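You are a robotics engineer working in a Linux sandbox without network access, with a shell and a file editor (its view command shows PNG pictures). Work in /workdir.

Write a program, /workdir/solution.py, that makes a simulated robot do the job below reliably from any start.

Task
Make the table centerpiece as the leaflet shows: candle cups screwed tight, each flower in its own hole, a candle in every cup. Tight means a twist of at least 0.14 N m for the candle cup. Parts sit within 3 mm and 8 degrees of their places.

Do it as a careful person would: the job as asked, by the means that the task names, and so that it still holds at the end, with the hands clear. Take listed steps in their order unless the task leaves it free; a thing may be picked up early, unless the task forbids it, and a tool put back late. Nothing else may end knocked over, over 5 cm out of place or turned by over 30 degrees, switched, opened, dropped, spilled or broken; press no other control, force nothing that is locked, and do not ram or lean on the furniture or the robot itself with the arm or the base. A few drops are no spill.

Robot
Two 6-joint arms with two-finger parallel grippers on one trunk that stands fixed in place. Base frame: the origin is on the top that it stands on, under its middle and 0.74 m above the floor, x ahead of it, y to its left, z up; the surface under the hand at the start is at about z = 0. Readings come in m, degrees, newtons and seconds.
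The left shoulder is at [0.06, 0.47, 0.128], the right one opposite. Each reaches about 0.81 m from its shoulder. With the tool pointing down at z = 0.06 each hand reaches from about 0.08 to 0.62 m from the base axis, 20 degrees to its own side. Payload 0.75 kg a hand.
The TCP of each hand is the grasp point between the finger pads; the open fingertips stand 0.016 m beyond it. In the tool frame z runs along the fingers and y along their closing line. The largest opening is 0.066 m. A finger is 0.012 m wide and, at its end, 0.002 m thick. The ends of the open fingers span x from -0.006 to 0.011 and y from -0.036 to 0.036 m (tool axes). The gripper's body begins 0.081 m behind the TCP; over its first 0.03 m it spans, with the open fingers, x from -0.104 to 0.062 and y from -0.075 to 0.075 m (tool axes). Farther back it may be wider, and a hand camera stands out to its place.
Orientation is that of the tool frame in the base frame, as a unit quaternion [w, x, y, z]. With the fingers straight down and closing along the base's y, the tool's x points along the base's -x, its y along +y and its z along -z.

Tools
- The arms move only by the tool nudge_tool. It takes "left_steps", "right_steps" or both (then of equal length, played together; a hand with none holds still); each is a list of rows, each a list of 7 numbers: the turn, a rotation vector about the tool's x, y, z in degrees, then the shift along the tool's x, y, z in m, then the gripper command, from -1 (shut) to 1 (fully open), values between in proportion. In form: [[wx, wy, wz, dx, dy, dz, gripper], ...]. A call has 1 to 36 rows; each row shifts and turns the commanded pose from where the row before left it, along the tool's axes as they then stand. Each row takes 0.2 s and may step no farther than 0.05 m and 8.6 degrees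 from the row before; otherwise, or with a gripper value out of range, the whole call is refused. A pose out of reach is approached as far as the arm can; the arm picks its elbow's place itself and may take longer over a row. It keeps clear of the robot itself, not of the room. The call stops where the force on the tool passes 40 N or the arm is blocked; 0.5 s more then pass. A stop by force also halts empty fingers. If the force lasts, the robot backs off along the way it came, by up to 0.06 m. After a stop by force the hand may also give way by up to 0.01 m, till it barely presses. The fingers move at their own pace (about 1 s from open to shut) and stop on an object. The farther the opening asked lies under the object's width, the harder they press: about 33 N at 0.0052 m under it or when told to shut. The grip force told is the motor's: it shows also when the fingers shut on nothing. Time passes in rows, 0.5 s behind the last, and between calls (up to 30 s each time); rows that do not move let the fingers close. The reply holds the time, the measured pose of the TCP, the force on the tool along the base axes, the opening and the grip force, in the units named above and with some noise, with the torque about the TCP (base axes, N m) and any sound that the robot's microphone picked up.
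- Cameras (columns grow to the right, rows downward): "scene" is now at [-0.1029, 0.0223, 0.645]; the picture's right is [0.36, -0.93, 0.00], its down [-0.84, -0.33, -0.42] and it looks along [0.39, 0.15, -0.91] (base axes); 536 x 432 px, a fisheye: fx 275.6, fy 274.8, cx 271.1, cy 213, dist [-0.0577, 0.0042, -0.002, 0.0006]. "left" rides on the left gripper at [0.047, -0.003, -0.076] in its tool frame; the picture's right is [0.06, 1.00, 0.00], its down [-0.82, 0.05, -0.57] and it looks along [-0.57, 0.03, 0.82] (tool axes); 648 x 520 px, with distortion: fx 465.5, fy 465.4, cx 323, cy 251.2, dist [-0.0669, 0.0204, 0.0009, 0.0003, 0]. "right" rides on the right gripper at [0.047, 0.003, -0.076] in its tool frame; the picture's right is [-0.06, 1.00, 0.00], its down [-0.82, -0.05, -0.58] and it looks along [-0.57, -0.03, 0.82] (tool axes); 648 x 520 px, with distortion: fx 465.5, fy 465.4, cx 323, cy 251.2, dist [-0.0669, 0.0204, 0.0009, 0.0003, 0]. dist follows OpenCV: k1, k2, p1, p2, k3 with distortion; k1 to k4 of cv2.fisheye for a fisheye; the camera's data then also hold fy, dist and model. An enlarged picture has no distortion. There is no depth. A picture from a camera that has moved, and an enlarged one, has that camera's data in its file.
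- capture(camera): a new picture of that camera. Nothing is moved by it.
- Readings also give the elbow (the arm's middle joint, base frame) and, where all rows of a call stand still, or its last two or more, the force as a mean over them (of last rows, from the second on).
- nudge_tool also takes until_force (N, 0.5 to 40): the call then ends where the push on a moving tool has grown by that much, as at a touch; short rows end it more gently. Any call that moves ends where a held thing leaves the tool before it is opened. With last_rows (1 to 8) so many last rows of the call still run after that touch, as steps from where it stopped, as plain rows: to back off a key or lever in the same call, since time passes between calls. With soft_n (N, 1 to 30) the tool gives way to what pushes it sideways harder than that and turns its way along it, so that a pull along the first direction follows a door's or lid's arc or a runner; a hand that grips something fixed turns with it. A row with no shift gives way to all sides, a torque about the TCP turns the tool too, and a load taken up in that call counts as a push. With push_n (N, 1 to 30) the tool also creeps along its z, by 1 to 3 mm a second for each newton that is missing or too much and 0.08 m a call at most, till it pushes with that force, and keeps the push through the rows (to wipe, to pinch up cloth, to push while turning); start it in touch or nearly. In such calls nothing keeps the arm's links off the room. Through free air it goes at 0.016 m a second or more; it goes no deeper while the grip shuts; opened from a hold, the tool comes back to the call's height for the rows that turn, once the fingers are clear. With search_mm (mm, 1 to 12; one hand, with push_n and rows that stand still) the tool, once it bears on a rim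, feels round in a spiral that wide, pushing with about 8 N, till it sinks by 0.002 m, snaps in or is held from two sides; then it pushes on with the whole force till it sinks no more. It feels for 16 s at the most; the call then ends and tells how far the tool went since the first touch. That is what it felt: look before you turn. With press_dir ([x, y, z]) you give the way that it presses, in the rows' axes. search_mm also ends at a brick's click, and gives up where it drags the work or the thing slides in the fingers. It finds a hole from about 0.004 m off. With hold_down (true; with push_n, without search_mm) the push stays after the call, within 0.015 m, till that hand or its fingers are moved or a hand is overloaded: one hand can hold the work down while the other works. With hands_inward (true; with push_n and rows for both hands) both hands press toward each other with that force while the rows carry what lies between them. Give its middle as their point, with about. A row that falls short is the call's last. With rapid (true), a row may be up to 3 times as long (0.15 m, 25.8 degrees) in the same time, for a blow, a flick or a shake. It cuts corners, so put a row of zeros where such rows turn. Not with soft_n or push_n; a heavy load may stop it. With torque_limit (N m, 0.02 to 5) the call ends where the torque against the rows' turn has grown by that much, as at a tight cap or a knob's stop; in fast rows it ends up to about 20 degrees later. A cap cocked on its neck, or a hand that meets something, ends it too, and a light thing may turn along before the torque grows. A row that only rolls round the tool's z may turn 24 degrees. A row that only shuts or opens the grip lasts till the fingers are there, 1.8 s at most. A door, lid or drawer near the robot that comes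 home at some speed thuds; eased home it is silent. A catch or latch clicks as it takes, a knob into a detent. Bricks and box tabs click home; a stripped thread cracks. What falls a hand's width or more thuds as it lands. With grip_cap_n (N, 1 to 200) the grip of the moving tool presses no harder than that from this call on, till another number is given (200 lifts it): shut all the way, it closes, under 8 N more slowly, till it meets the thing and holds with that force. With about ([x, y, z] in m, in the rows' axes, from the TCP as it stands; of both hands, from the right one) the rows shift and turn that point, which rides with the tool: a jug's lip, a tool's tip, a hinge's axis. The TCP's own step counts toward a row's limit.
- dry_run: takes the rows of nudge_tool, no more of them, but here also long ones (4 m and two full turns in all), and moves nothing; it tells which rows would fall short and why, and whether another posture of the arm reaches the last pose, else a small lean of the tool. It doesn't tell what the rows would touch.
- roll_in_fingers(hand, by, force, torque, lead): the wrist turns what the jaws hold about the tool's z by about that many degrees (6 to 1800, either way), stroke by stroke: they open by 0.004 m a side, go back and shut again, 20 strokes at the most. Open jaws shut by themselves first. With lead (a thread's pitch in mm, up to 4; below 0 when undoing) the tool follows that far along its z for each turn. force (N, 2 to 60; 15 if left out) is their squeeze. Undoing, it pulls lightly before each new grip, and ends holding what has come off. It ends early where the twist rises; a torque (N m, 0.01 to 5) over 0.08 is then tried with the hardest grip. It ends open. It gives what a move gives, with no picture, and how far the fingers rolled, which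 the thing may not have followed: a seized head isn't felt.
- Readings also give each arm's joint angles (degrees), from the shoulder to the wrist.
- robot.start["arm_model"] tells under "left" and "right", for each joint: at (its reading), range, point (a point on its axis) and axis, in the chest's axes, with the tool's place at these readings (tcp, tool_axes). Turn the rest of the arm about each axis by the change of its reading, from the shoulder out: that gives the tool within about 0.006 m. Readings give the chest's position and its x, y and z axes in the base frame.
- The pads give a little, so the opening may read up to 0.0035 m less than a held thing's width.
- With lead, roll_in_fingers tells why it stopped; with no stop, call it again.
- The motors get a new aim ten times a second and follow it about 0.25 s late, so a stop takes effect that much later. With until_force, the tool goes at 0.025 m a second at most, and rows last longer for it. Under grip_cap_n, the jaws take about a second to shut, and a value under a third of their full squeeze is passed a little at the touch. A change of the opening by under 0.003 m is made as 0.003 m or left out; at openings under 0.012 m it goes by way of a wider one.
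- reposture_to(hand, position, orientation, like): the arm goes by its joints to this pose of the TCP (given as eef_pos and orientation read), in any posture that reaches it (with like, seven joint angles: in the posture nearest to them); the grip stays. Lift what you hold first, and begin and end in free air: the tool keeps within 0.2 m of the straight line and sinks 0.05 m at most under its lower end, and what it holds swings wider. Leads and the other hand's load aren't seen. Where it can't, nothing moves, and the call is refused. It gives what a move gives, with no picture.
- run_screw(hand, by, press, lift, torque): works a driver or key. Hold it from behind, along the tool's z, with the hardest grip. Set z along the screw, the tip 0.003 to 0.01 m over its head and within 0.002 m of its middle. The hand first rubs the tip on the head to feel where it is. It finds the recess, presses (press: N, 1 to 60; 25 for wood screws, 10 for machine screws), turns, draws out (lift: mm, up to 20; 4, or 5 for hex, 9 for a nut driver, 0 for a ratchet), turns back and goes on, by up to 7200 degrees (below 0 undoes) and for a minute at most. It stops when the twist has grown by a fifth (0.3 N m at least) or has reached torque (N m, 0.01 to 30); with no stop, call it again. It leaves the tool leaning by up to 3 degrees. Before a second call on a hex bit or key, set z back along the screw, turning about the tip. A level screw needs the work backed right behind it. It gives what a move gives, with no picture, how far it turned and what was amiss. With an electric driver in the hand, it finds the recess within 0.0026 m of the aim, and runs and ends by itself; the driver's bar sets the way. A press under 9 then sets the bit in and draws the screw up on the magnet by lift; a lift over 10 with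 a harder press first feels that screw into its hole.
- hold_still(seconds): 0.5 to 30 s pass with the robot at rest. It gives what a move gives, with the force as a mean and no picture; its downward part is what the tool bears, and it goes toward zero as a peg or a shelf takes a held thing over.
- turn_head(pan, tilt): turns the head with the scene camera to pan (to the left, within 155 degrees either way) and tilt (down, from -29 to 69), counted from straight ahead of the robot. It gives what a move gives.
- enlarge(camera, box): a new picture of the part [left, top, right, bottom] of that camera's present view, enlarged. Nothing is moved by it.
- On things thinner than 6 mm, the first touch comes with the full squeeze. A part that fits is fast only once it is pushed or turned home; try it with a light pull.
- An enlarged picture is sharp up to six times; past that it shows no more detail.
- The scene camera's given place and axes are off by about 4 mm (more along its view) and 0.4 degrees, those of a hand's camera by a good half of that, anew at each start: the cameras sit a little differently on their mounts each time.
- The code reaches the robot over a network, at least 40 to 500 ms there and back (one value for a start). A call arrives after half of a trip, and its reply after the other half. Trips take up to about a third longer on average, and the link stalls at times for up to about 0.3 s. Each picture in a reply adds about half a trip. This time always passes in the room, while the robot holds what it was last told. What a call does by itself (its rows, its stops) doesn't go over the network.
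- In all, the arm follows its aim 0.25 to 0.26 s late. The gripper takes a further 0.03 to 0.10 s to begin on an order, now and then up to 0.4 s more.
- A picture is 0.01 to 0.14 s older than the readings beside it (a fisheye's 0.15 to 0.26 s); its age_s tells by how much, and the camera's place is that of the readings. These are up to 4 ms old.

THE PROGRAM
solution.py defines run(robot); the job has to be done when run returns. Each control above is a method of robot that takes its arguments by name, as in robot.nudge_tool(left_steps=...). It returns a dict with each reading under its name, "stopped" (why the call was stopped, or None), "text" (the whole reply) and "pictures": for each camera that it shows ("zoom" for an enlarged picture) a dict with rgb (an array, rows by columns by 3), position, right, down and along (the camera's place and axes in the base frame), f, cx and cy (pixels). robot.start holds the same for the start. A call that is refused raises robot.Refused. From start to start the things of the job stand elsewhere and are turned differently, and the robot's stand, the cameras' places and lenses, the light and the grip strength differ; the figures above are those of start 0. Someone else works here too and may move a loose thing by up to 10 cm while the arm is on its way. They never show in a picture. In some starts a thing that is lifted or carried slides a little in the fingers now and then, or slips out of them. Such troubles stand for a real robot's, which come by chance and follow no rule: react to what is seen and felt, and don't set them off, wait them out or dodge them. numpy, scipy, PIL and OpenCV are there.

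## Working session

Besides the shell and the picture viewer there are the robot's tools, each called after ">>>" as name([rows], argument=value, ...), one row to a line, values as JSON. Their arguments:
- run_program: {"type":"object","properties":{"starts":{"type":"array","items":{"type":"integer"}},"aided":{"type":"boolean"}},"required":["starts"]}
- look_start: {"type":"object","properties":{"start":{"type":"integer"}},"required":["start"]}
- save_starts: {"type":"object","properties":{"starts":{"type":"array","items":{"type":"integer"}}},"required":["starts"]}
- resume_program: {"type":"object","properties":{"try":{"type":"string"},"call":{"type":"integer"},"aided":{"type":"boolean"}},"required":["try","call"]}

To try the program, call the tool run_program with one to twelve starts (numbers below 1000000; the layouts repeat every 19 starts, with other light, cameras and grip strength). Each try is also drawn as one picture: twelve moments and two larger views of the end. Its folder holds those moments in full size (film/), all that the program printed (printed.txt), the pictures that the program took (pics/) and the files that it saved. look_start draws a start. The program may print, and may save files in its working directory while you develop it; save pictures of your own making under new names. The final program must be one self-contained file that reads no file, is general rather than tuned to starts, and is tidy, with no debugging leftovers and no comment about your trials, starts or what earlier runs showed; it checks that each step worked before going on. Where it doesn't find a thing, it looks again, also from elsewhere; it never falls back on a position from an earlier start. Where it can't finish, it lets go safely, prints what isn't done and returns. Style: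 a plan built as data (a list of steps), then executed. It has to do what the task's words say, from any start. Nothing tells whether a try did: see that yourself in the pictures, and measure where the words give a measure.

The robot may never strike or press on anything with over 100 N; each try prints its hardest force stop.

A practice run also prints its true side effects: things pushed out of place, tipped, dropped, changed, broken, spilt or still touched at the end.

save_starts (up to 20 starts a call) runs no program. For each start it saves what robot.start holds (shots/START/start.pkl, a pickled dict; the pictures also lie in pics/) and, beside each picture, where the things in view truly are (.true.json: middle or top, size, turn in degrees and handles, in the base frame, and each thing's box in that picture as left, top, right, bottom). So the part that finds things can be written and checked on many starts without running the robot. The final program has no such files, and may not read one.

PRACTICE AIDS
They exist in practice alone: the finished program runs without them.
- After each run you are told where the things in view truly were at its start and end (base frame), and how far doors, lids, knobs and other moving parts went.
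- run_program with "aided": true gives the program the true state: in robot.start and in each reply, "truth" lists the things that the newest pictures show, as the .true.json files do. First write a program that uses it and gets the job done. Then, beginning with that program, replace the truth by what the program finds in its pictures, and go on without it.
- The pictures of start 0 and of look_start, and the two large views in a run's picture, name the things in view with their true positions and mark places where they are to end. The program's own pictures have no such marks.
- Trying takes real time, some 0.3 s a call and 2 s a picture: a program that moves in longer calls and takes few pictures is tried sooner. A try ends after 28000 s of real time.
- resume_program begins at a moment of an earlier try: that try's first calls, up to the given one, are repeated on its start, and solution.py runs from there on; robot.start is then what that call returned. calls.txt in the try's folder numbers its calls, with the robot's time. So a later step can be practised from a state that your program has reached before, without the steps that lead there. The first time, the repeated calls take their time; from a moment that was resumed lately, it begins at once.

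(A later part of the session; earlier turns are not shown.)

```bash
cd /workdir; cat src/60_motion.py
```

```text
# ---------------------------------------------------------------- room to move

def box_gap(pose, half, balls):
    outside = np.abs(carry(invert(pose), balls[..., :3])) - half
    return length(np.maximum(outside, 0)) + np.minimum(outside.max(-1), 0) - balls[..., 3]


def ball_gap(balls, others):
    """For each of the balls, the gap to the nearest of the others."""
    a, b = balls[..., :3], others[..., :3]
    square = (a * a).sum(-1)[..., None] + (b * b).sum(-1)[..., None, :] - 2 * a @ np.swapaxes(b, -1, -2)
    return (np.sqrt(np.maximum(square, 0)) - others[..., None, :, 3]).min(-1) - balls[..., 3]


class Room:
    """What the arms have to keep clear of."""

    def __init__(self, arms):
        self.posts = [((0, 0), 0.052, -1, 0.12), ((-0.01, 0), 0.04, -1, 0.6), ((-0.05, 0), 0.1, 0.56, 0.8)]
        self.own_boxes = []
        for arm in arms:
            self.posts += [(arm.shoulder[:2] + [0.006, 0], 0.103, -1, 0.076), (arm.shoulder[:2], 0.05, -1, 0.17)]
            self.own_boxes.append((shift([arm.shoulder[0] - 0.13, arm.shoulder[1], 0]), np.array([0.07, 0.045, 0.085])))
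        self.unknown = [(shift([0.4, 0, 0]), np.array([0.4, 0.7, 0.14])), (shift([0.75, 0, 0]), np.array([0.19, 0.4, 0.32]))]
        self.racks, self.leaflet = [], []
        self.planter = None
        self.things = []

    def blocks(self):
        """The boxes of the racks and the planter; each has its middle on the table."""
        planter = [] if self.planter is None else [(self.planter.pose @ shift(-UP * MOSS_HEIGHT), np.append(PLANTER_HALF, MOSS_HEIGHT))]
        return self.racks + planter

    def candle_holes(self):
        """The poses of candles that stand in their rack."""
        return [pose @ shift([x, 0, 0.008]) for pose, half in self.racks if half[1] == CANDLE_RACK[1] for x in (-0.06, 0, 0.06)]

    def post_gaps(self, balls):
        """For each ball, the gap to the robot's trunk, head and shoulders."""
        (x, y, z, radius), gaps = np.moveaxis(balls, -1, 0), []
        for (centre_x, centre_y), width, bottom, top in self.posts:
            side, end = np.hypot(x - centre_x, y - centre_y) - width, np.maximum(z - top, bottom - z)
            gaps.append(np.hypot(np.maximum(side, 0), np.maximum(end, 0)) + np.minimum(np.maximum(side, end), 0))
        return np.min(gaps, 0) - radius

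    def gaps(self, balls, without=(), floor=0.0, extra=None):
        """For each ball, the gap to the nearest surface."""
        x, y, z, radius = np.moveaxis(balls, -1, 0)
        gap = np.minimum(np.minimum(z - floor, np.minimum(0.78 - x, 0.7 - np.abs(y))) - radius, self.post_gaps(balls))
        for pose, half in self.own_boxes + self.unknown + self.leaflet + self.blocks():
            gap = np.minimum(gap, box_gap(pose, half, balls))
        others = [thing.balls() for thing in self.things if not thing.holder and thing not in without]
        others = np.concatenate(others + [np.zeros((0, 4)) if extra is None else extra])
        low, high = balls[..., :3].reshape(-1, 3).min(0), balls[..., :3].reshape(-1, 3).max(0)
        others = others[((others[:, :3] > low - 0.13) & (others[:, :3] < high + 0.13)).all(1)]
        return np.minimum(gap, ball_gap(balls, others)) if len(others) else gap

    def ground(self, points):
        """The height of the surface under the points."""
        height = np.zeros(len(points))
        for pose, half in self.blocks():
            height[(np.abs(carry(invert(pose), points)[:, :2]) < half[:2]).all(1)] = half[2]
        return height

    def is_stud(self, picture, pixel):
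        return length(carry(self.planter.pose, STUDS) - picture.at_height(pixel, MOSS_HEIGHT)).min() < 0.012

    def is_wall(self, picture, pixel, colour):
        """Whether the colour at the pixel is that of the planter's wall or its bow."""
        spots = carry(invert(self.planter.pose), picture.at_height(pixel, np.arange(0, MOSS_HEIGHT + 0.001, 0.003)[:, None]))
        wall = np.abs((np.abs(spots[:, :2]) - PLANTER_HALF).max(1)) < 0.004
        return (wall & ((colour == "wax") | (colour == "pink") & (np.abs(spots[:, 0]) < 0.03) & (spots[:, 1] < 0))).any()

    def moss_behind(self, origins, points):
        """Whether the points, seen from the origins, lie before the moss, where a green stem would not show."""
        rays = unit(points - origins)
        spots = points + rays * (MOSS_HEIGHT - points[:, 2:]) / np.minimum(rays[:, 2:], -0.01)
        return (np.abs(carry(invert(self.planter.pose), spots)[:, :2]) < PLANTER_HALF + 0.04).all(1)

    def in_sight(self, origins, points, without=()):
        """By how much the lines from the points toward the origins miss everything."""
        steps = points[..., None, :] + unit(origins - points)[..., None, :] * np.arange(0.024, 0.2, 0.012)[:, None]
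        return self.gaps(np.concatenate([steps, 0 * steps[..., :1]], -1), without).min(-1)


# ---------------------------------------------------------------- moving and looking

class Body:
    """The robot's controls: moves that keep clear of the room, and pictures with true poses."""

    def __init__(self, robot):
        self.robot = robot
        self.arms = [Arm(side, robot.start) for side in ("left", "right")]
        self.room = Room(self.arms)
        self.scene_lens = robot.start["pictures"]["scene"]
        self.scene_error = np.eye(4)
        self.chance = np.random.default_rng(0)
        self.sought = []  # where parts have been gone for; a place that failed is tried again last
        self.refuted = []  # parts that the head's camera seemed to show and a close look did not
        self.pushed = []  # where racks or the planter stood when they were pushed
        self.whim = 0.0  # how much worse than the best a choice may be; it grows while tries fail

    def other(self, arm):
        return self.arms[arm is self.arms[0]]

    def call(self, control, **arguments):
        try:
            reply = getattr(self.robot, control)(**arguments)
        except self.robot.Refused as refusal:
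            raise Setback(f"{control} was refused: {refusal}") from None
        if "left_eef_pos" in reply:
            for arm in self.arms:
                arm.read(reply)
        return reply

    def turn_head(self, pan, tilt):
        self.call("turn_head", pan=pan, tilt=tilt)
        self.scene_lens = self.call("capture", camera="scene")["pictures"]["scene"]

    def picture(self, arm=None, points=None):
        """A picture of the points (else of the whole view) by that arm's camera (else by the head's)."""
        lens = self.scene_lens if arm is None else arm.lens
        pose = camera_pose(lens) @ self.scene_error if arm is None else arm.pose @ arm.eye
        box = [0, 0, *lens["rgb"].shape[1::-1]] if points is None else lens_box(lens, pose, points)
        data = self.call("enlarge", camera="scene" if arm is None else arm.side, box=box)["pictures"]["zoom"]
        if arm is None:
            return Picture(data, camera_pose(data) @ self.scene_error)
        arm.told = camera_pose(data) @ invert(arm.mount)
        return Picture(data, arm.pose @ arm.eye)

    def command(self, arm, aim):
        """Commands one pose outright, which is more exact than a row; gives whether the robot took it."""
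        x, y, z, w = Rotation.from_matrix(aim[:3, :3]).as_quat().tolist()
        try:
            reply = self.call("reposture_to", hand=arm.side, position=aim[:3, 3].tolist(), orientation=[w, x, y, z],
                              like=np.insert(arm.told_q * arm.signs / DEG, 2, 0).tolist())
        except Setback:
            return False
        arm.aim, arm.aim_known = arm.told if reply["stopped"] else aim, not reply["stopped"]
        return True

    def reset_aim(self, arm):
        """Makes the commanded pose known again; rows only count from it."""
        self.command(arm, arm.resting_aim())

    def send(self, arm, aims, **options):
        """Commands these poses one after the other; gives why the robot stopped, if it did."""
        rows, last = [], arm.aim
        for aim in aims:
            step = to_vector(invert(last) @ aim)
            count = int(max(length(step[:3]) / (8.5 * DEG), length(step[3:]) / 0.049)) + 1
            for part in last @ from_vector(step * np.arange(1, count + 1)[:, None] / count):
                step = to_vector(invert(last) @ part)
                rows.append(([*(step[:3] / DEG).tolist(), *step[3:].tolist(), arm.grip], part))
                last = part
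        for first in range(0, len(rows), 36):
            chunk = rows[first:first + 36]
            reply = self.call("nudge_tool", **{arm.side + "_steps": [row for row, _ in chunk]}, **options)
            arm.aim = chunk[-1][1]
            miss = to_vector(invert(arm.told) @ arm.aim)
            if reply["stopped"] or length(miss[:3]) > 12 * DEG or length(miss[3:]) > 0.07:
                arm.aim, arm.aim_known = arm.told, False
                return reply["stopped"] or "the arm fell short of its aim"
        return None

    def follow(self, arm, path, far=False, fine=False, **options):
        """Takes the joints along the path, leading each by the lag of its friction."""
        if not arm.aim_known:
            self.reset_aim(arm)
        steps = np.diff(path, axis=0, prepend=arm.q[None])
        leads, lead, heading, run = [], arm.lag(), np.zeros(6), np.zeros(6)
        for q, step in zip(path, steps):
            new = np.where(np.abs(step) > 0.01 * DEG, np.sign(step), heading)
            run, heading = np.where(new == heading, run, 0) + np.abs(step), new
            edge = arm.expected_lag(q, heading * (1 if far else SURE_PLAY))
            lead = np.where((heading * (edge - lead) > 0) | (run > 4 * DEG), edge, lead)
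            leads.append(lead)
        aims = arm.aims_for(path, np.array(leads))
        if fine and self.command(arm, aims[-1]):
            return
        stopped = self.send(arm, aims if len(aims) == 1 else [*aims, aims[-1], aims[-1]], **options)
        if stopped:
            raise Setback(stopped)
        if arm.aim_known and far:
            arm.learn_lag(heading, run > 2.5 * DEG)

    def set_grip(self, arm, opening, force=200):
        arm.grip = float(np.clip(2 * opening / FULL_OPENING - 1, -1, 1))
        self.send(arm, [arm.aim], grip_cap_n=force)

    def clearance(self, arm, q, opening=None, load=None, without=(), floor=0.0, alone=False):
        """The arm's least gap to the room and (unless alone) to the other arm as it stands.

        The robot guards its own body with a margin, by the joints' readings and as if the fingers were wide open.
        """
        other = self.other(arm)
        extra = None if alone else other.balls(other.q)
        guarded = self.room.post_gaps(place_balls(arm.tool(q - arm.offset), hand_balls(FULL_OPENING)[:-len(PALM_BALLS)]))
        return np.minimum(self.room.gaps(arm.balls(q, opening, load), without, floor, extra).min(-1), guarded.min(-1) - 0.004)

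    def leg(self, arm, start, end, step=0.04):
        """Joints along a straight line between two postures, a row apart."""
        poses = arm.tool(np.linspace(start, end, 13))
        moves = to_vector(invert(poses[:-1]) @ poses[1:])
        rows = max(length(moves[:, :3]).max() / (7.5 * DEG), length(moves[:, 3:]).max() / step)
        return np.linspace(start, end, int(12 * rows) + 2)[1:]

    def route(self, arm, goal):
        """Postures to pass on a clear way to the goal, or None."""
        start, floor, other = arm.q, 0.05, self.other(arm)
        if ball_gap(arm.balls(goal), other.balls(other.q)).min() < 0:
            return None
        ends = np.array([start, goal])
        end_gaps, end_points = self.clearance(arm, ends, floor=floor), arm.tool(ends)[:, :3, 3]

        def free(a, b):
            q = np.linspace(a, b, int(np.abs((b - a) * [3, 3, 2, 1.5, 1.5, 1]).max() / (5 * DEG)) + 3)
            away = length(arm.tool(q)[:, None, :3, 3] - end_points)
            need = np.minimum((end_gaps - 0.003 + 0.25 * away).min(1), 0.022)
            return all((self.clearance(arm, q[part], floor=floor) >= need[part]).all()
                       for part in (slice(2, None, 5), slice(None)) if len(q[part]))

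        if free(start, goal):
            return [goal]
        raised = []
        for q in ends:
            lifted, ok = arm.solve(shift(UP * np.array([0.05, 0.1, 0.16])[:, None]) @ arm.tool(q))
            backed = q + np.array([8, 16, 28])[:, None] * DEG * np.array([0, -1, 0.3, 0, 0, 0])
            ways = [way for way in (*lifted[ok], *backed[arm.allows(backed)]) if np.abs(way - q).max() < 60 * DEG]
            raised.append([q] + [way for way in ways if free(q, way)])
        pairs = sorted(itertools.product(*raised), key=lambda pair: travel(start, pair[0]) + travel(pair[1], goal))
        for a, b in pairs[1:16]:
            if free(a, b):
                return [a, b, goal]
        for spread in (15, 30, 50):
            vias = start + self.chance.uniform(0, 1, (150, 6)) * (goal - start)
            vias += self.chance.normal([0, -0.7, 0, 0, 0, 0], 1, (150, 6)) * spread * DEG
            vias = vias[arm.allows(vias)]
            vias = vias[self.clearance(arm, vias, floor=floor) > 0.03] if len(vias) else vias
            for via in sorted(vias, key=lambda q: travel(start, q) + travel(q, goal))[:25]:
                a = next((q for q in raised[0] if free(q, via)), None)
                b = None if a is None else next((q for q in raised[1] if free(via, q)), None)
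                if b is not None:
                    return [a, via, b, goal]
        return None

    def go(self, arm, goal):
        """Moves through free air to a posture."""
        stops = self.route(arm, goal)
        if stops is None:
            raise Setback("no clear way for the " + arm.side + " arm")
        legs = [self.leg(arm, a, b) for a, b in zip([arm.q] + stops, stops) if np.abs(a - b).max() > 0.01 * DEG]
        if legs:
            self.follow(arm, np.concatenate([np.concatenate([leg, leg[-1:]]) for leg in legs])[:-1], far=True)

    def trace(self, arm, poses, **options):
        """Moves the tool through poses that lie close together."""
        path = np.unwrap([arm.q, *arm.solve(poses)[0]], axis=0)
        if np.abs(np.diff(path, axis=0)).max() > 30 * DEG:
            raise Setback("the " + arm.side + " arm cannot follow that line")
        self.follow(arm, path[1:], **options)

    def slide(self, arm, pose, step=0.012):
        """Moves the tool along a straight line to a pose close by."""
        move = to_vector(invert(arm.pose) @ pose)
        count = int(max(length(move[3:]) / step, length(move[:3]) / (6 * DEG))) + 1
        self.trace(arm, arm.pose @ from_vector(move * np.arange(1, count + 1)[:, None] / count))

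    def settle(self, arm, pose, point=(0, 0, 0), across=0.9 * MM, lengthwise=1.5 * MM, axis=UP, tries=8):
        """Brings a point of the tool exactly to where it lies in that pose; gives whether it got there."""
        weights = np.eye(3) / across + np.outer(axis, axis) * (1 / lengthwise - 1 / across)
        for attempt in range(tries + 1):
            miss, tilt = carry(pose, point) - carry(arm.pose, point), to_vector(pose @ invert(arm.pose))[:3]
            if length(weights @ miss) < 1 and length(tilt) < 2.2 * DEG:
                return True
            if length(arm.force) > 22:
                break
            if attempt < tries:
                self.follow(arm, (arm.q + arm.fine_step(point, weights, miss, tilt))[None], fine=length(miss) < 0.012)
        return False

    def park(self, arm):
        """Takes the arm to the side, out of the head's view of the table and the other arm's way."""
        home = arm.solve(shift([arm.shoulder[0] + 0.2, arm.shoulder[1], 0.3]) @ turn(1, np.pi))[0]
        home[5] = np.clip(arm.q[5], -40 * DEG, 40 * DEG)
        if np.abs(arm.q - home)[:5].max() > 6 * DEG:
            self.go(arm, home)

    def viewpoints(self, arm, point, distances, leans):
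        """Postures from which the hand camera looks at the point past its fingers, with the camera's places."""
        distance, lean, heading, roll = mesh(distances, leans, np.arange(0, 360, 30) * DEG, np.arange(0, 360, 30) * DEG)
        camera = (shift(point) @ turn(2, heading) @ turn(1, np.pi - lean) @ turn(2, roll)
                  @ shift(-UP * distance[:, None]) @ turn(0, -8 * DEG))
        q, ok = arm.solve(camera @ invert(arm.eye))
        return q[ok], camera[ok, :3, 3]


def travel(start, end):
    """A measure of the time that a move between two postures takes."""
    return length((end - start) * [1.6, 1.6, 1.2, 1, 1, 0.8])
```

```bash
cd /workdir; cat src/70_survey.py src/90_plan.py
```

```text
# ---------------------------------------------------------------- getting to know the place

class Surveyor(Body):
    """Finds the planter, calibrates the robot on it and keeps the map of the table."""

    def find_planter(self):
        for pan, tilt in ((0, 60), (12, 52), (-12, 66)):
            self.turn_head(pan, tilt)
            pose = rough_planter(self.picture(points=corners([0.3, 0, 0], [0.3, 0.42, 0])))
            if pose is not None:
                picture = self.picture(points=carry(pose, corners(0, [0.19, 0.1, 0])))
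                rings = find_rings(picture, pose)
                if rings is not None:
                    self.room.planter = Planter(picture, pose, rings)
                    return picture, rings
        raise Setback("the planter was not found")

    def sight_planter(self, arm, count):
        """Looks at the planter from postures that differ as much as they can."""
        planter, options = self.room.planter, []
        for x in (-0.08, 0, 0.08):
            options.append(self.viewpoints(arm, carry(planter.pose, [x, 0, 0]), (0.24, 0.33), DEG * np.array([15, 32, 48]))[0])
        options = self.chance.permutation(np.concatenate(options))[:500]
        options = options[(self.clearance(arm, options) > 0.03) & (arm.strain(options) < 0.5)]
        scaled, chosen = options * [2, 2, 2, 1.5, 1.5, 0.6], [0]
        for _ in range(min(count, len(options)) - 1):
            chosen.append(np.argmax(length(scaled[:, None] - scaled[chosen]).min(1)))
        left, found = list(options[chosen]), []
        while left:
            goal = left.pop(int(np.argmin(travel(arm.q, np.array(left)))))
            try:
                self.go(arm, goal)
            except Setback:
                continue
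            picture = self.picture(arm)
            located = planter.locate(picture)
            if located is not None and len(located[1]) >= 40:
                found.append((picture, (arm.told, arm.told_q, located[0], located[1].mean(0))))
        self.park(arm)
        return found

    def get_ready(self):
        for arm in self.arms:
            self.reset_aim(arm)
            self.park(arm)
        picture, rings = self.find_planter()
        planter, found = self.room.planter, {}
        for arm in self.arms:
            found[arm.side] = self.sight_planter(arm, 9)
            if len(found[arm.side]) < 6:
                found[arm.side] += self.sight_planter(arm, 9)
            if len(found[arm.side]) < 4:
                raise Setback("the " + arm.side + " camera could not be calibrated")
        sightings = {side: [sighting for _, sighting in views] for side, views in found.items()}
        planter.pose, misses = calibrate(self.arms, sightings, planter.pose)
        if np.percentile(np.abs(misses), 90) > 6:
            for arm in self.arms:
                arm.set_errors(0 * arm.errors)
            raise Setback("the sightings of the planter do not agree")
        self.scene_error = invert(picture.pose) @ fit_camera(
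            picture, carry(planter.pose, rings[0]), rings[1], picture.pose, np.array([0.4 * DEG] * 3 + [0.005] * 3))
        views = [view for side in found for view in found[side]]
        for view, sighting in views:
            view.pose = planter.pose @ sighting[2]
        note("calib", misses=misses, sightings=sightings, errors=[a.errors for a in self.arms], planter=planter.pose, scene=self.scene_error)
        self.map_table()
        self.find_bow([picture] + [view for view, _ in views])
        return True

    def find_bow(self, pictures):
        """Turns the planter's axes so that the bow lies toward -y."""
        planter = self.room.planter
        for side, enough in ((None, 2.5), (-1, 2.0), (1, 0.8), (-1, 0.8), (1, 0.2)):
            if side is not None:
                wall = carry(planter.pose, [0, side * (PLANTER_HALF[1] + 0.008), -0.02])
                pictures += self.look_at(wall, 1, leans=(25, 40), facing=side * planter.pose[:3, 1])
            lead = sum(planter.bow_evidence(picture, -1) - planter.bow_evidence(picture, 1) for picture in pictures)
            say("bow", side, lead)
            if abs(lead) > enough:
                return planter.turn_round() if lead < 0 else None
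        raise Setback("the bow was not found")

    def move_planter(self, pose):
        """Enters a new pose of the planter in the map; what is seated goes with it."""
        for thing in self.seated():
            thing.pose = pose @ invert(self.room.planter.pose) @ thing.pose
        self.room.planter.pose = pose

    def follow_planter(self, picture):
        pose = self.room.planter.seen_in(picture)
        if pose is not None:
            self.move_planter(pose)
        return pose is not None

    def track_planter(self):
        """Finds the planter again in the head's view."""
        before = self.room.planter.pose
        if not self.follow_planter(self.picture(points=carry(before, corners(0, [0.21, 0.12, 0])))):
            pose = rough_planter(self.picture(points=corners([0.3, 0, 0], [0.3, 0.42, 0])))
            if pose is not None and length(pose[:3, 3] - before[:3, 3]) > 0.02:
                self.move_planter(pose @ turn(2, np.pi * (pose[:3, 0] @ before[:3, 0] < 0)))
                self.follow_planter(self.picture(points=carry(pose, corners(0, [0.21, 0.12, 0]))))

    def seated(self):
        return [thing for thing in self.room.things if thing.seat]

    def loose(self, shape=None):
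        return [thing for thing in self.room.things if not thing.seat and not thing.holder and shape in (None, thing.shape)]

    def is_credible(self, thing, wanted):
        """A doubtful part counts unless a close look has refuted it, or it lies on the planter without being the kind in work."""
        refuted = any(other.shape is thing.shape and length(other.middle - thing.middle) < 0.025 for other in self.refuted)
        return thing.quality > 0.72 or not refuted and (thing.shape is wanted or not self.lies_on_planter(thing))

    def lies_on_planter(self, thing):
        return self.room.ground(thing.middle[None])[0] == MOSS_HEIGHT

    def map_table(self, wanted=None):
        """Maps the table anew from the head's view, with the arms out of the way."""
        room = self.room
        for arm in self.arms:
            self.park(arm)
        self.track_planter()
        tiles = [self.picture(points=corners([x, y, 0], [0.19, 0.23, 0])) for x in (0.14, 0.48) for y in (0.42, 0, -0.42)]
        leaflet = find_leaflet(tiles, room)
        room.racks, room.leaflet = find_racks(tiles, room), [leaflet] if leaflet else room.leaflet
        room.unknown = [] if room.leaflet else room.unknown[-1:]
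        room.things = [thing for thing in room.things if thing.seat or thing.holder]
        room.things += [thing for thing in recognise(tiles, room, room.things) if self.is_credible(thing, wanted)]
        candles = [thing for thing in room.things if thing.shape is CANDLE and thing.quality > 0.4]
        if len(candles) < len(STUDS):  # in glare a candle hardly shows, so any hole of its rack may hold one
            room.things += [Thing(CANDLE, pose, 0.3) for pose in room.candle_holes()
                            if all(length(thing.pose[:3, 3] - pose[:3, 3]) > 0.025 for thing in self.loose(CANDLE))]

    def look_at(self, point, count, arms=None, leans=(8, 22, 36), facing=None, half=0.07):
        """Up to that many pictures of the point by a hand camera, from directions well apart."""
        pictures, near = [], [thing for thing in self.room.things if length(thing.middle - point) < 0.03]
        for arm in sorted(arms or self.arms, key=lambda arm: length(arm.shoulder - point)):
            if arm.held or len(pictures) == count:
                continue
            q, eyes = self.viewpoints(arm, point, (0.22, 0.28), DEG * np.array(leans))
            if not len(q):
                continue
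            costs = 3 * arm.strain(q) + 100 * np.clip(0.02 - self.room.in_sight(eyes, point, near), 0, 0.03)
            costs[self.clearance(arm, q, FULL_OPENING, floor=0.05) < 0.015] = np.inf
            if facing is not None:
                costs[unit(eyes - point) @ facing < 0.33] = np.inf
            for _ in range(count + 2):
                apart = np.min([angle_between(eyes - point, seen.origin - point) for seen in pictures] or [np.ones(len(q))], 0)
                ranks = costs + 0.5 * travel(arm.q, q) + 12 * np.maximum(38 * DEG - apart, 0) + self.chance.uniform(0, 0.4, len(q))
                best = np.argmin(np.where(apart > 15 * DEG, ranks, np.inf))
                if len(pictures) == count or not np.isfinite(costs[best]) or apart[best] <= 15 * DEG:
                    break
                costs[best] = np.inf
                if self.route(arm, q[best]) is not None:
                    self.go(arm, q[best])
                    if arm.grip < 1:
                        self.set_grip(arm, FULL_OPENING)
                    pictures.append(self.picture(arm, corners(point, [half, half, 0.03])))
            if len(pictures) < count:
                self.park(arm)
        return pictures

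    def study(self, thing, arm):
        """Looks closely at a part and mends the map round it; gives the part as it truly lies."""
        point, room = thing.middle, self.room
        self.park(self.other(arm))
        pictures = self.look_at(point, 2, [arm])
        if len(pictures) < 2:
            raise Setback("no good view of the " + thing.shape.name)
        room.racks = [fit_rack(rack, pictures) if box_gap(*rack, thing.balls()).min() < 0.04 else rack for rack in room.racks]
        old = self.loose()
        found = [new for new in recognise(pictures, room, self.seated())
                 if all(picture.shows(new.middle, 20) for picture in pictures)]
        for other in old:
            if other is thing or any(new.shape.colour == other.shape.colour and length(new.middle - other.middle) < 0.035 for new in found):
                room.things.remove(other)
        room.things += found
        if not any(new.shape.colour == thing.shape.colour and length(new.middle - point) < 0.05 for new in found):
            self.refuted.append(thing)
        found = [new for new in found if new.shape is thing.shape and self.is_credible(new, thing.shape)]
        if not found:
            raise Setback("the " + thing.shape.name + " is not where it seemed to be")
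        return min(found, key=lambda new: length(new.middle - point))

    def nearest_arm(self, thing):
        return min(self.arms, key=lambda arm: length(arm.shoulder - thing.middle))

    def search(self, shape):
        """Looks for such a part with the hand cameras; first at doubtful things of its colour and where the head cannot see."""
        x, y = mesh(np.arange(0.02, 0.7, 0.025), np.arange(-0.6, 0.61, 0.025))
        spots = np.stack([x, y, 0 * x], 1)
        spots[:, 2] = self.room.ground(spots) + 0.02
        spots = spots[self.room.gaps(np.pad(spots, ((0, 0), (0, 1))), self.loose()) > 0.008]
        wanted = 1.0 + 30 * (self.room.in_sight(camera_pose(self.scene_lens)[:3, 3], spots) < 0.012)
        alike = [other for other in SHAPES if other.colour == shape.colour]
        for thing in self.loose():
            wanted[np.argmin(length(spots - thing.middle))] += 2000 * (1 - thing.quality) * (thing.shape in alike)
        wanted *= self.chance.uniform(0.7, 1.3, len(spots))
        nearby = length(spots[:, None] - spots) < 0.09
        for _ in range(16):
            best = np.argmax(nearby @ wanted * (wanted > 0) + wanted)
            for picture in self.look_at(spots[best], 1, half=0.16):
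                wanted[picture.shows(spots, 30) & (self.room.in_sight(picture.origin, spots) > 0.012)] = 0
                for thing in recognise([picture], self.room, self.seated(), alike):
                    if thing.shape is shape:
                        with suppress(Setback):
                            return self.study(thing, self.nearest_arm(thing))
            wanted[nearby[best]] *= 0.2
        raise Setback("no " + shape.name + " was found")


# ---------------------------------------------------------------- the plan

FLOWER_ROWS = [ROSE, HYDRANGEA, MARIGOLD, HYDRANGEA, ROSE,  # along the bow
               ROSE, MARIGOLD, HYDRANGEA, MARIGOLD, ROSE]
TRIES = 10
MISHAPS = (Setback, ValueError, LookupError, ArithmeticError, cv2.error)


def make_plan():
    """The leaflet's steps: each is an action and the seats that it is done on."""
    cups = [Seat(CUP, f"stud {number}", stud + UP * MM, 10 * MM) for number, stud in enumerate(STUDS, 1)]
    flowers = [Seat(shape, f"hole {number}", hole - UP * 23 * MM, 23 * MM)
               for number, (shape, hole) in enumerate(zip(FLOWER_ROWS, HOLES), 1)]
    candles = [Seat(CANDLE, f"cup {number}", cup.place + UP * 17.5 * MM, 22.5 * MM, cup) for number, cup in enumerate(cups, 1)]
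    return [
        ("screw on", cups),
        ("put in", [seat for seat in flowers if seat.shape is ROSE]),
        ("put in", [seat for seat in flowers if seat.shape is HYDRANGEA]),
        ("put in", [seat for seat in flowers if seat.shape is MARIGOLD]),
        ("check", flowers),
        ("put in", candles),
        ("check", flowers + candles),
    ]


class Builder(Fitter):
    """Works the plan off."""

    def fit(self, seat, slack=0.0022):
        """Gets a part into the seat; gives whether it sits."""
        if seat.tried and self.inspect(seat, slack):
            return True
        for _ in range(10):
            if self.advance(seat):
                return self.inspect(seat, slack)
        raise Setback("the " + seat.shape.name + " keeps shifting in the fingers")

    def screw_on(self, seat):
        if not self.fit(seat, 0.007):
            return False
        seat.tried = True
        self.tighten(seat)
        sits, seat.tried = self.inspect(seat), True
        return sits

    def check(self, seat):
        """Makes sure that the part still sits, by the head's camera if that shows it; else fits it anew."""
        if seat.done:
            for arm in self.arms:
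                self.park(arm)
            self.track_planter()
            if self.sits(seat, [self.picture(points=corners(seat.part.middle, [0.04, 0.04, 0.07]))], 0.003)[1]:
                return True
        seat.done, seat.tried = False, True
        return self.fit(seat)

    def insist(self, action, *arguments):
        """Tries an action till it has worked; gives whether it has."""
        for attempt in range(TRIES):
            self.whim = 0.4 * attempt
            try:
                for arm in self.arms:
                    if arm.held and attempt % 3 == 2:
                        self.put_down(arm)
                if action(*arguments):
                    return True
            except MISHAPS as setback:
                say("SETBACK", setback if isinstance(setback, Setback) else traceback.format_exc())
                with suppress(*MISHAPS):
                    self.recover()
        return False

    def in_best_order(self, seats):
        """The seats far from the parts come first, so that no hand has to reach over what is done."""
        supply = np.mean([thing.middle for thing in self.loose(seats[0].shape)] or [np.zeros(3)], 0)
        return sorted(seats, key=lambda seat: -length(self.seat_pose(seat)[:3, 3] - supply))

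    def clear_hands(self):
        for arm in self.arms:
            if arm.held:
                self.put_down(arm)
            self.park(arm)
        return True

    def build(self, plan):
        actions = {"screw on": self.screw_on, "put in": self.fit, "check": self.check}
        if self.insist(self.get_ready):
            for action, seats in plan:
                for seat in self.in_best_order(seats):
                    say("=====", action, seat.shape.name, seat.name)
                    if seat.base is None or seat.base.done:
                        seat.done = self.insist(actions[action], seat)
        self.insist(self.clear_hands)


def run(robot):
    plan = make_plan()
    Builder(robot).build(plan)
    for seat in dict.fromkeys(seat for _, seats in plan for seat in seats if not seat.done):
        print(f"Not done: {seat.shape.name} in {seat.name}")
```

```bash
cd /workdir; cat src/80_handling.py
```

```text
# ---------------------------------------------------------------- picking up and passing on

SPINS = turn(2, np.arange(0, 360, 15) * DEG)
APPROACH = 0.06
LEEWAY = 0.016  # how much wider than a part the fingers open round it
PUSH, SWEEP = 0.017, 0.04  # how far a rack or a part is moved to make room for the fingers


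def backed(pose, distance=APPROACH):
    return pose @ shift(-UP * distance)


def raised(pose, height):
    return shift(UP * height) @ pose


def reachable(arm, *stages):
    """Joints for the first of these stacks of tool poses, whether the arm can go through them all, and its strain."""
    solved = [arm.solve(stage) for stage in stages]
    q = solved[0][0]
    ok = np.all([fine & (np.abs(other - q).max(-1) < 50 * DEG) for other, fine in solved], 0)
    return q, ok, np.max([arm.strain(other) for other, _ in solved], 0)


def hands_apart(hold, width, grip):
    """For each spin about the part's axis: a cost for a second hand to take it by that grip (infinite if it can't)."""
    taker = hold @ SPINS @ invert(grip.hold)
    fingers, room = len(hand_balls(0)) - len(PALM_BALLS), []
    for giver_pose, giver_width, taker_pose, taker_width in (
            (np.eye(4), width, taker, grip.width + LEEWAY), (np.eye(4), width, backed(taker, 0.02), grip.width + LEEWAY),
            (np.eye(4), width + 0.01, taker, grip.width), (backed(np.eye(4), 0.02), width + 0.01, taker, grip.width)):
        gaps = ball_gap(place_balls(taker_pose, hand_balls(taker_width)), place_balls(giver_pose, hand_balls(giver_width)))
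        room.append(np.minimum(gaps[:, :fingers].min(1) / 0.008, (gaps[:, fingers:].min(1) - 0.005) / 0.035))
    room = np.min(room, 0)
    return np.where((room > 0.25) & (taker[:, 2, 2] < 0.1), 1 - np.minimum(room, 1), np.inf)


@cache
def pass_costs(shape):
    """What it costs to pass the part from each of its grips to each other."""
    return 1 + np.array([[hands_apart(a.hold, a.width, b).min() for b in shape.grips] for a in shape.grips])


class Handler(Surveyor):
    """Picks parts up, measures them in the fingers, passes them from hand to hand and lays them down."""

    def ways_to_take(self, arm, thing):
        """Ways to pick the part up as it lies: cost, index of the grip, the tool's pose and its opening."""
        ways = []
        for index, grip in enumerate(thing.shape.grips):
            poses = thing.pose @ SPINS @ invert(grip.hold)
            q, ok, strain = reachable(arm, poses, backed(poses), raised(poses, 0.05))
            ok &= poses[:, 2, 2] < -0.55
            effort = (strain + 1.5 * (1 + poses[:, 2, 2]) + 3 * poses[:, 2, 1] ** 2 + 0.03 * np.abs(q[:, 5]))[ok]
            for opening, risk in ((grip.width + LEEWAY, 0), (grip.width + 0.007, 1)) if ok.any() else ():
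                balls = place_balls(poses[ok], hand_balls(opening))
                short = np.maximum(MM - (balls[..., 2] - balls[..., 3]).min(1), 0)  # by so much the fingertips stay off the table
                ends = raised(poses[ok], short[:, None])
                gap = np.min([self.clearance(arm, arm.solve(backed(ends, back))[0], opening, without=[thing], floor=-0.003, alone=True)
                              for back in (0, 0.02, APPROACH)], 0)
                fits = (gap > -0.004) & (short < 0.004)
                costs = effort + risk + 2 * np.clip(1 - gap / 0.007, 0, None) ** 2 + 200 * short
                ways += [(cost, index, pose, opening) for cost, pose in zip(costs[fits], ends[fits])]
        return ways

    def ways_to_push(self, block, thing):
        """Ways to push the block away from the part with shut fingers: cost, arm, the tool's first pose and the push."""
        pose, half = block
        beside = carry(invert(pose), thing.middle)[:2]
        axis = np.argmax(np.abs(beside) - half[:2])
        wall = pose @ turn(2, (axis + 2 * (beside[axis] < 0)) * np.pi / 2)
        y, lean, sway, spin = mesh(np.linspace(-1, 1, 13) * (half[1 - axis] - 0.012), DEG * np.array([0, 12]),
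                                   DEG * np.array([-25, 0, 25]), np.arange(4) * np.pi / 2)
        tips = np.stack([0 * y + half[axis] + 0.016, y, 0 * y + half[2] - 0.014], 1)
        poses = backed(wall @ shift(tips) @ turn(1, lean) @ turn(0, np.pi + sway) @ turn(2, spin), 0.016)
        push = shift(-wall[:3, 0] * (0.01 + PUSH))
        behind = carry(wall, [(-half[axis] - PUSH / 2, y, 0.016) for y in np.linspace(-1, 1, 9) * (half[1 - axis] - 0.004)])
        crowding = 100 * max(PUSH / 2 - self.room.gaps(np.pad(behind, ((0, 0), (0, 1)))).min(), 0) + 2 * (half[1] != FLOWER_RACK[1])
        ways = []
        for arm in self.arms:
            _, ok, strain = reachable(arm, poses, backed(poses), push @ poses)
            gap = np.min([self.clearance(arm, arm.solve(stage)[0], 0, alone=True)
                          for stage in (poses, backed(poses), raised(push @ poses, 0.02))], 0)
            costs = crowding + strain + 20 * np.abs(y - carry(invert(wall), thing.middle)[1] / 2) + np.abs(sway) - 100 * np.minimum(gap, 0.008)
            ways += [(costs[index], arm, poses[index], push) for index in np.flatnonzero(ok & (gap > 0.003))]
        return ways

    def ways_to_sweep(self, thing):
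        """Ways to sweep a part that lies on the table into the open with shut fingers, told like the ways to push."""
        balls, arm = thing.balls(), self.nearest_arm(thing)
        heading, lean, back, ball = mesh(np.arange(0, 360, 15) * DEG, DEG * np.array([0, 10, 20, 30]),
                                         MM * np.array([10, 13, 16, 20, 25, 32, 40]), np.arange(len(balls)))
        heading += np.arctan2(*(balls[ball, :3] - arm.shoulder).T[1::-1])
        ahead = turn(2, heading)[:, :3, 0]
        tips = balls[ball, :3] * [1, 1, 0] + UP * 0.005 - back[:, None] * ahead
        poses = backed(shift(tips) @ turn(2, heading) @ turn(1, np.pi + lean), 0.016)
        pushes = shift(ahead * (back[:, None] - balls[ball, 3:] - 0.006 + SWEEP))
        before, halfway, after = (np.minimum(self.room.gaps(place_balls(shift(way * ahead), balls), [thing], -1).min(1), 0.08)
                                  for way in (0, SWEEP / 2, SWEEP))
        _, ok, strain = reachable(arm, poses, backed(poses), pushes @ poses)
        ok &= (halfway >= before) & (after > before + 0.01) & (self.room.ground(thing.middle[None]) == 0)
        if not ok.any():
            return []
        gap = np.full(len(ok), -1.0)
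        gap[ok] = np.min([self.clearance(arm, arm.solve(stage[ok])[0], 0, without=without, alone=True) for stage, without in (
            (poses, ()), (backed(poses, 0.008), ()), (backed(poses), ()), (pushes @ poses, [thing]))], 0)
        costs = (5 + strain + 3 * lean + 30 * length(balls[ball, :3] - thing.middle) + 20 * back
                 - 60 * (after - before) - 300 * np.minimum(gap, 0.004))
        return [(costs[index], arm, poses[index], pushes[index]) for index in np.flatnonzero(gap > -0.004)]

    def make_room(self, thing):
        """Eases what the part lies against a little away from it, twice at the most, or else the part; gives whether it did."""
        ways = [(*way, block[0][:3, 3]) for block in self.room.blocks()
                if box_gap(*block, thing.balls()).min() < 0.015 and sum(length(block[0][:3, 3] - place) < 0.05 for place in self.pushed) < 2
                for way in self.ways_to_push(block, thing)]
        ways += [(*way, thing.middle) for way in self.ways_to_sweep(thing)]
        if not ways:
            return False
        cost, arm, pose, push, place = min(ways, key=lambda way: way[0])
        say("push", place, push[:3, 3], arm.side, pose[:3, 3], "cost", cost)
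        self.park(self.other(arm))
        self.set_grip(arm, 0.003)
        self.go(arm, arm.solve(backed(pose))[0])
        self.close_in(arm, pose, UP * 0.016)
        self.pushed.append(place)
        self.slide(arm, push @ pose, 0.003)
        self.slide(arm, raised(shift(0.7 * push[:3, 3]) @ pose, 0.02), 0.005)
        self.lift(arm, 0.04)
        return True

    def shut_on(self, arm, thing, grip):
        """Shuts the fingers and makes sure that the part is between them."""
        hold, opening = invert(arm.pose) @ thing.pose, arm.opening
        self.set_grip(arm, 0, thing.shape.squeeze)
        say("shut", arm.side, thing.shape.name, grip.station, grip.angle, "w", arm.opening, "off", (carry(hold, UP * grip.station) - carry(grip.hold, UP * grip.station)) * 1e3)
        if not max(grip.width - 0.011, 0.003) < arm.opening < grip.width + 0.006:
            self.set_grip(arm, opening)
            raise Setback("the fingers missed the " + thing.shape.name)
        if not thing.holder:
            hold = invert(arm.pose) @ thing.pose
            hold = shift([0, -carry(hold, UP * grip.station)[1], 0]) @ hold
        arm.held, arm.hold_is_sure, thing.holder = thing, False, arm
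        arm.hold = hold @ turn(2, np.arctan2(-hold[1, 0], hold[1, 1]))

    def let_go(self, arm, extra=LEEWAY):
        thing = arm.held
        self.send(arm, [arm.resting_aim()])
        if thing.holder is arm:
            thing.pose, thing.holder = arm.pose @ arm.hold, None
        arm.held = arm.hold = None
        self.set_grip(arm, arm.opening + extra)
        self.reset_aim(arm)

    def lift(self, arm, height=APPROACH):
        self.slide(arm, raised(arm.pose, height), 0.008)

    def line_up(self, arm, pose, point):
        """Gets the open fingers exactly round a part."""
        self.settle(arm, pose, point, 1.2 * MM, 1.5 * MM, pose[:3, 2], tries=5)
        if length(carry(arm.pose, point) - carry(pose, point)) > 4 * MM:
            raise Setback("the fingers did not get round the part")
        if length(arm.force) > 16:
            self.slide(arm, backed(arm.pose, 1.5 * MM))

    def close_in(self, arm, pose, point):
        """Brings the open fingers from before a part round it."""
        self.slide(arm, backed(pose, 0.028))
        self.settle(arm, backed(pose, 0.028), point, MM, 4 * MM, pose[:3, 2], tries=4)
        self.slide(arm, pose, 0.007)
        self.line_up(arm, pose, point)

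    def pick_up(self, arm, thing, grip, pose, opening):
        self.park(self.other(arm))
        self.set_grip(arm, opening)
        self.go(arm, arm.solve(backed(pose))[0])
        last = self.picture(arm, carry(thing.pose, corners(thing.shape.middle, [0.03, 0.03, 0.045])))
        floor = self.room.ground(thing.middle[None])[0] - 0.002
        alone, quality = fit_part(thing.shape, thing.pose, [last], [2 * MM] * 3, [0.03] * 3, floor=floor)
        say("hover", round(quality, 2), round(thing.quality, 2), (carry(alone, thing.shape.middle) - thing.middle) * 1e3)
        note("fit", pose=alone, shape=thing.shape.name, pics=[last.n])
        if quality < 0.3 or length(carry(alone, thing.shape.middle) - thing.middle) > 4 * MM:
            raise Setback("the " + thing.shape.name + " has been moved")
        self.close_in(arm, pose, carry(grip.hold, UP * grip.station))
        self.shut_on(arm, thing, grip)
        self.lift(arm, 0.055)

    def held_picture(self, arm, eye):
        """A picture of what the arm holds by that camera, told in the tool's axes."""
        box = carry(arm.pose @ arm.hold, arm.held.shape.points[::9]) + corners(0, 0.014)[:, None]
        return self.picture(eye, box.reshape(-1, 3)).within(arm.pose)

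    def measure(self, arm, witness=None):
        """Measures how the part lies in the fingers, by the arm's own camera and a witness arm's."""
        shape = arm.held.shape
        pictures = [self.held_picture(arm, eye) for eye in (arm, witness) if eye]
        hold, quality, arm.hold_is_sure = fit_held(shape, arm.hold, pictures)
        note("fit", pose=arm.pose @ hold, shape=shape.name, pics=[p.n for p in pictures])
        say("measure", arm.side, len(pictures), "q", round(quality, 2), arm.hold_is_sure, "moved", ((hold[:3, 3] - arm.hold[:3, 3]) * 1e3).round(1), "ang %.0f" % (np.arctan2(-hold[0, 2], -hold[2, 2]) / DEG), "w", arm.opening, truth_error(pictures[0], shape, arm.pose @ hold))
        if quality < (0.55 if shape is CANDLE else 0.3):
            arm.hold_is_sure = False
            raise Setback("the " + shape.name + " is not seen well in the fingers")
        arm.hold, arm.pattern = hold, petal_pattern(pictures[0], carry(hold, shape.middle))

    def drift(self, arm):
        """How far the held flower has moved in the fingers since it was measured. Before moss a stem doesn't show, but petals do."""
        pattern = petal_pattern(self.held_picture(arm, arm), carry(arm.hold, arm.held.shape.middle))
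        _, best, _, spot = cv2.minMaxLoc(cv2.matchTemplate(pattern, arm.pattern[20:-20, 20:-20], cv2.TM_CCOEFF_NORMED))
        say("pattern", round(best, 2), np.subtract(spot, 20))
        return length(np.subtract(spot, 20)) * PATTERN_STEP if best > 0.14 else np.inf

    def check_hold(self, arm):
        """Looks whether the part still lies in the fingers as measured."""
        if arm.held.shape in FLOWERS:
            arm.hold_is_sure = self.drift(arm) < 0.5 * MM
        else:
            self.measure(arm)

    def meeting(self, giver, grip):
        """A posture in which the giver can offer its part, and the taker's spin about that part."""
        taker, count = self.other(giver), 6000
        costs = hands_apart(giver.hold, giver.opening, grip)
        if not np.isfinite(costs).any():
            raise Setback("the hands cannot meet")
        spins = self.chance.choice(np.flatnonzero(costs < costs.min() + 0.4), count)
        offers = shift(self.chance.uniform([0.17, -0.14, 0.15], [0.42, 0.14, 0.3], (count, 3)))
        offers[:, :3, :3] = Rotation.from_quat(self.chance.normal(size=(count, 4))).as_matrix()
        takes = offers @ giver.hold @ SPINS[spins] @ invert(grip.hold)
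        (q, ok, strain), (taker_q, taker_ok, taker_strain) = (
            reachable(arm, poses, backed(poses, APPROACH + 0.01)) for arm, poses in ((giver, offers), (taker, takes)))
        costs = (costs[spins] + 2 * (strain + taker_strain) + 0.08 * (travel(giver.q, q) + travel(taker.q, taker_q))
                 + 3 * offers[:, 2, 3] + 0.5 * (offers[:, 2, 2] + takes[:, 2, 2]))
        for arm, poses in ((giver, offers), (taker, takes)):
            for eyes in (poses @ arm.eye, backed(poses) @ arm.eye):
                costs += self.room.moss_behind(eyes[:, :3, 3], carry(offers @ giver.hold, UP * 0.015))
        for index in sorted(np.flatnonzero(ok & taker_ok), key=costs.__getitem__)[:60]:
            own, others = giver.balls(q[index]), taker.balls(taker_q[index], grip.width + LEEWAY)
            waiting = taker.balls(taker.solve(backed(takes[index]))[0], grip.width + LEEWAY)
            links = min(ball_gap(own[-9:], others).min(), ball_gap(others[-9:], own).min())
            if min(self.room.gaps(np.concatenate([own, others, waiting]), floor=0.04).min(), links) > 0.025:
                return q[index], SPINS[spins[index]]
        raise Setback("no place was found for the hands to meet")

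    def offer(self, giver, grip):
        """Holds the part out to the other hand and measures it from both; gives that hand's spin about it."""
        taker = self.other(giver)
        posture, spin = self.meeting(giver, grip)
        if ball_gap(giver.balls(posture), taker.balls(taker.q)).min() < 0.025 or self.route(giver, posture) is None:
            self.park(taker)
        self.go(giver, posture)
        self.set_grip(taker, grip.width + LEEWAY)
        self.go(taker, taker.solve(backed(giver.pose @ giver.hold @ spin @ invert(grip.hold)))[0])
        self.measure(giver, taker)
        return spin

    def hand_over(self, giver, grip):
        taker, thing = self.other(giver), giver.held
        spin = self.offer(giver, grip)
        thing.pose = giver.pose @ giver.hold
        pose = thing.pose @ spin @ invert(grip.hold)
        if not reachable(taker, pose, taker.pose)[1] or hands_apart(giver.hold @ spin, giver.opening, grip)[0] > 1:
            raise Setback("the " + thing.shape.name + " has shifted in the fingers")
        self.close_in(taker, pose, carry(grip.hold, UP * grip.station))
        self.shut_on(taker, thing, grip)
        self.let_go(giver, 0.01)
        self.slide(giver, backed(giver.pose), 0.008)
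        self.measure(taker, giver)

    def put_down(self, arm):
        """Lays the part on a free spot of the table, as near to both arms and to its usual way to lie as can be."""
        shape, count = arm.held.shape, 4000
        self.park(self.other(arm))
        rests = self.chance.choice(np.flatnonzero(shape.rest_levels == 0), count)
        rests[::2] = self.chance.choice(np.flatnonzero((shape.rest_levels == 0) & ~shape.rest_is_odd), count // 2)
        spots = self.chance.normal([0.25, 0, 0], [0.1, 0.17, 0], (count, 3)) + UP * (shape.rest_heights[rests, None] + MM)
        parts = shift(spots) @ shape.rests[rests]
        poses = parts @ self.chance.choice(SPINS, count) @ invert(arm.hold)
        q, ok, strain = reachable(arm, poses, raised(poses, APPROACH))
        usual = shape.rests[~shape.rest_is_odd][0, 2, 2] * (shape is not CANDLE)
        costs = strain + 5 * np.abs(spots[:, 1]) + 3 * np.abs(np.arccos(parts[:, 2, 2]) - np.arccos(usual))
        ok &= (spots[:, 0] > 0.12) & (self.room.gaps(place_balls(parts, shape.balls), floor=-1).min(1) > 0.03)
        for index in sorted(np.flatnonzero(ok), key=costs.__getitem__)[:400]:
            if self.clearance(arm, q[index], arm.opening + LEEWAY, floor=-0.003) > 0.002:
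                say("put down", shape.name, spots[index], "tilt %.0f" % (np.arccos(parts[index, 2, 2]) / DEG))
                self.go(arm, arm.solve(raised(poses[index], APPROACH))[0])
                self.slide(arm, raised(poses[index], 0.01))
                self.slide(arm, poses[index], 0.003)
                self.let_go(arm)
                return self.lift(arm)
        raise Setback("no free spot was found for the " + shape.name)

    def back_out(self, arm):
        """Takes a hand that stands close to something a little way back, straight up or along its fingers."""
        if self.clearance(arm, arm.q, floor=0.03) < 0.015:
            ways = shift(np.array([0.06 * UP, 0.03 * UP, *(np.outer([0.03, 0.06], -arm.pose[:3, 2]))])) @ arm.pose
            q, ok = arm.solve(ways)
            ok &= np.abs(q - arm.q).max(1) < 45 * DEG
            gaps = np.minimum(self.clearance(arm, q), 0.03) + np.minimum(self.clearance(arm, (q + arm.q) / 2), 0.01)
            if ok.any():
                self.slide(arm, ways[np.argmax(np.where(ok, gaps, -1))], 0.008)

    def recover(self):
        """After a setback: finds out what the hands still hold, and gets them clear."""
        self.call("hold_still", seconds=1)
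        for arm in self.arms:
            if arm.held and arm.opening < 0.003:
                say("LOST", arm.held.shape.name)
                if arm.held.holder is arm:
                    arm.held.holder = self.other(arm) if self.other(arm).held else None
                arm.held = arm.hold = None
                self.set_grip(arm, 0.03)
        for arm in self.arms:
            if arm.held and (arm.held.holder is not arm or arm.held.seat):
                self.let_go(arm, 0.01)
        for arm in sorted(self.arms, key=lambda arm: bool(arm.held)):
            with suppress(Setback):
                self.back_out(arm)
```

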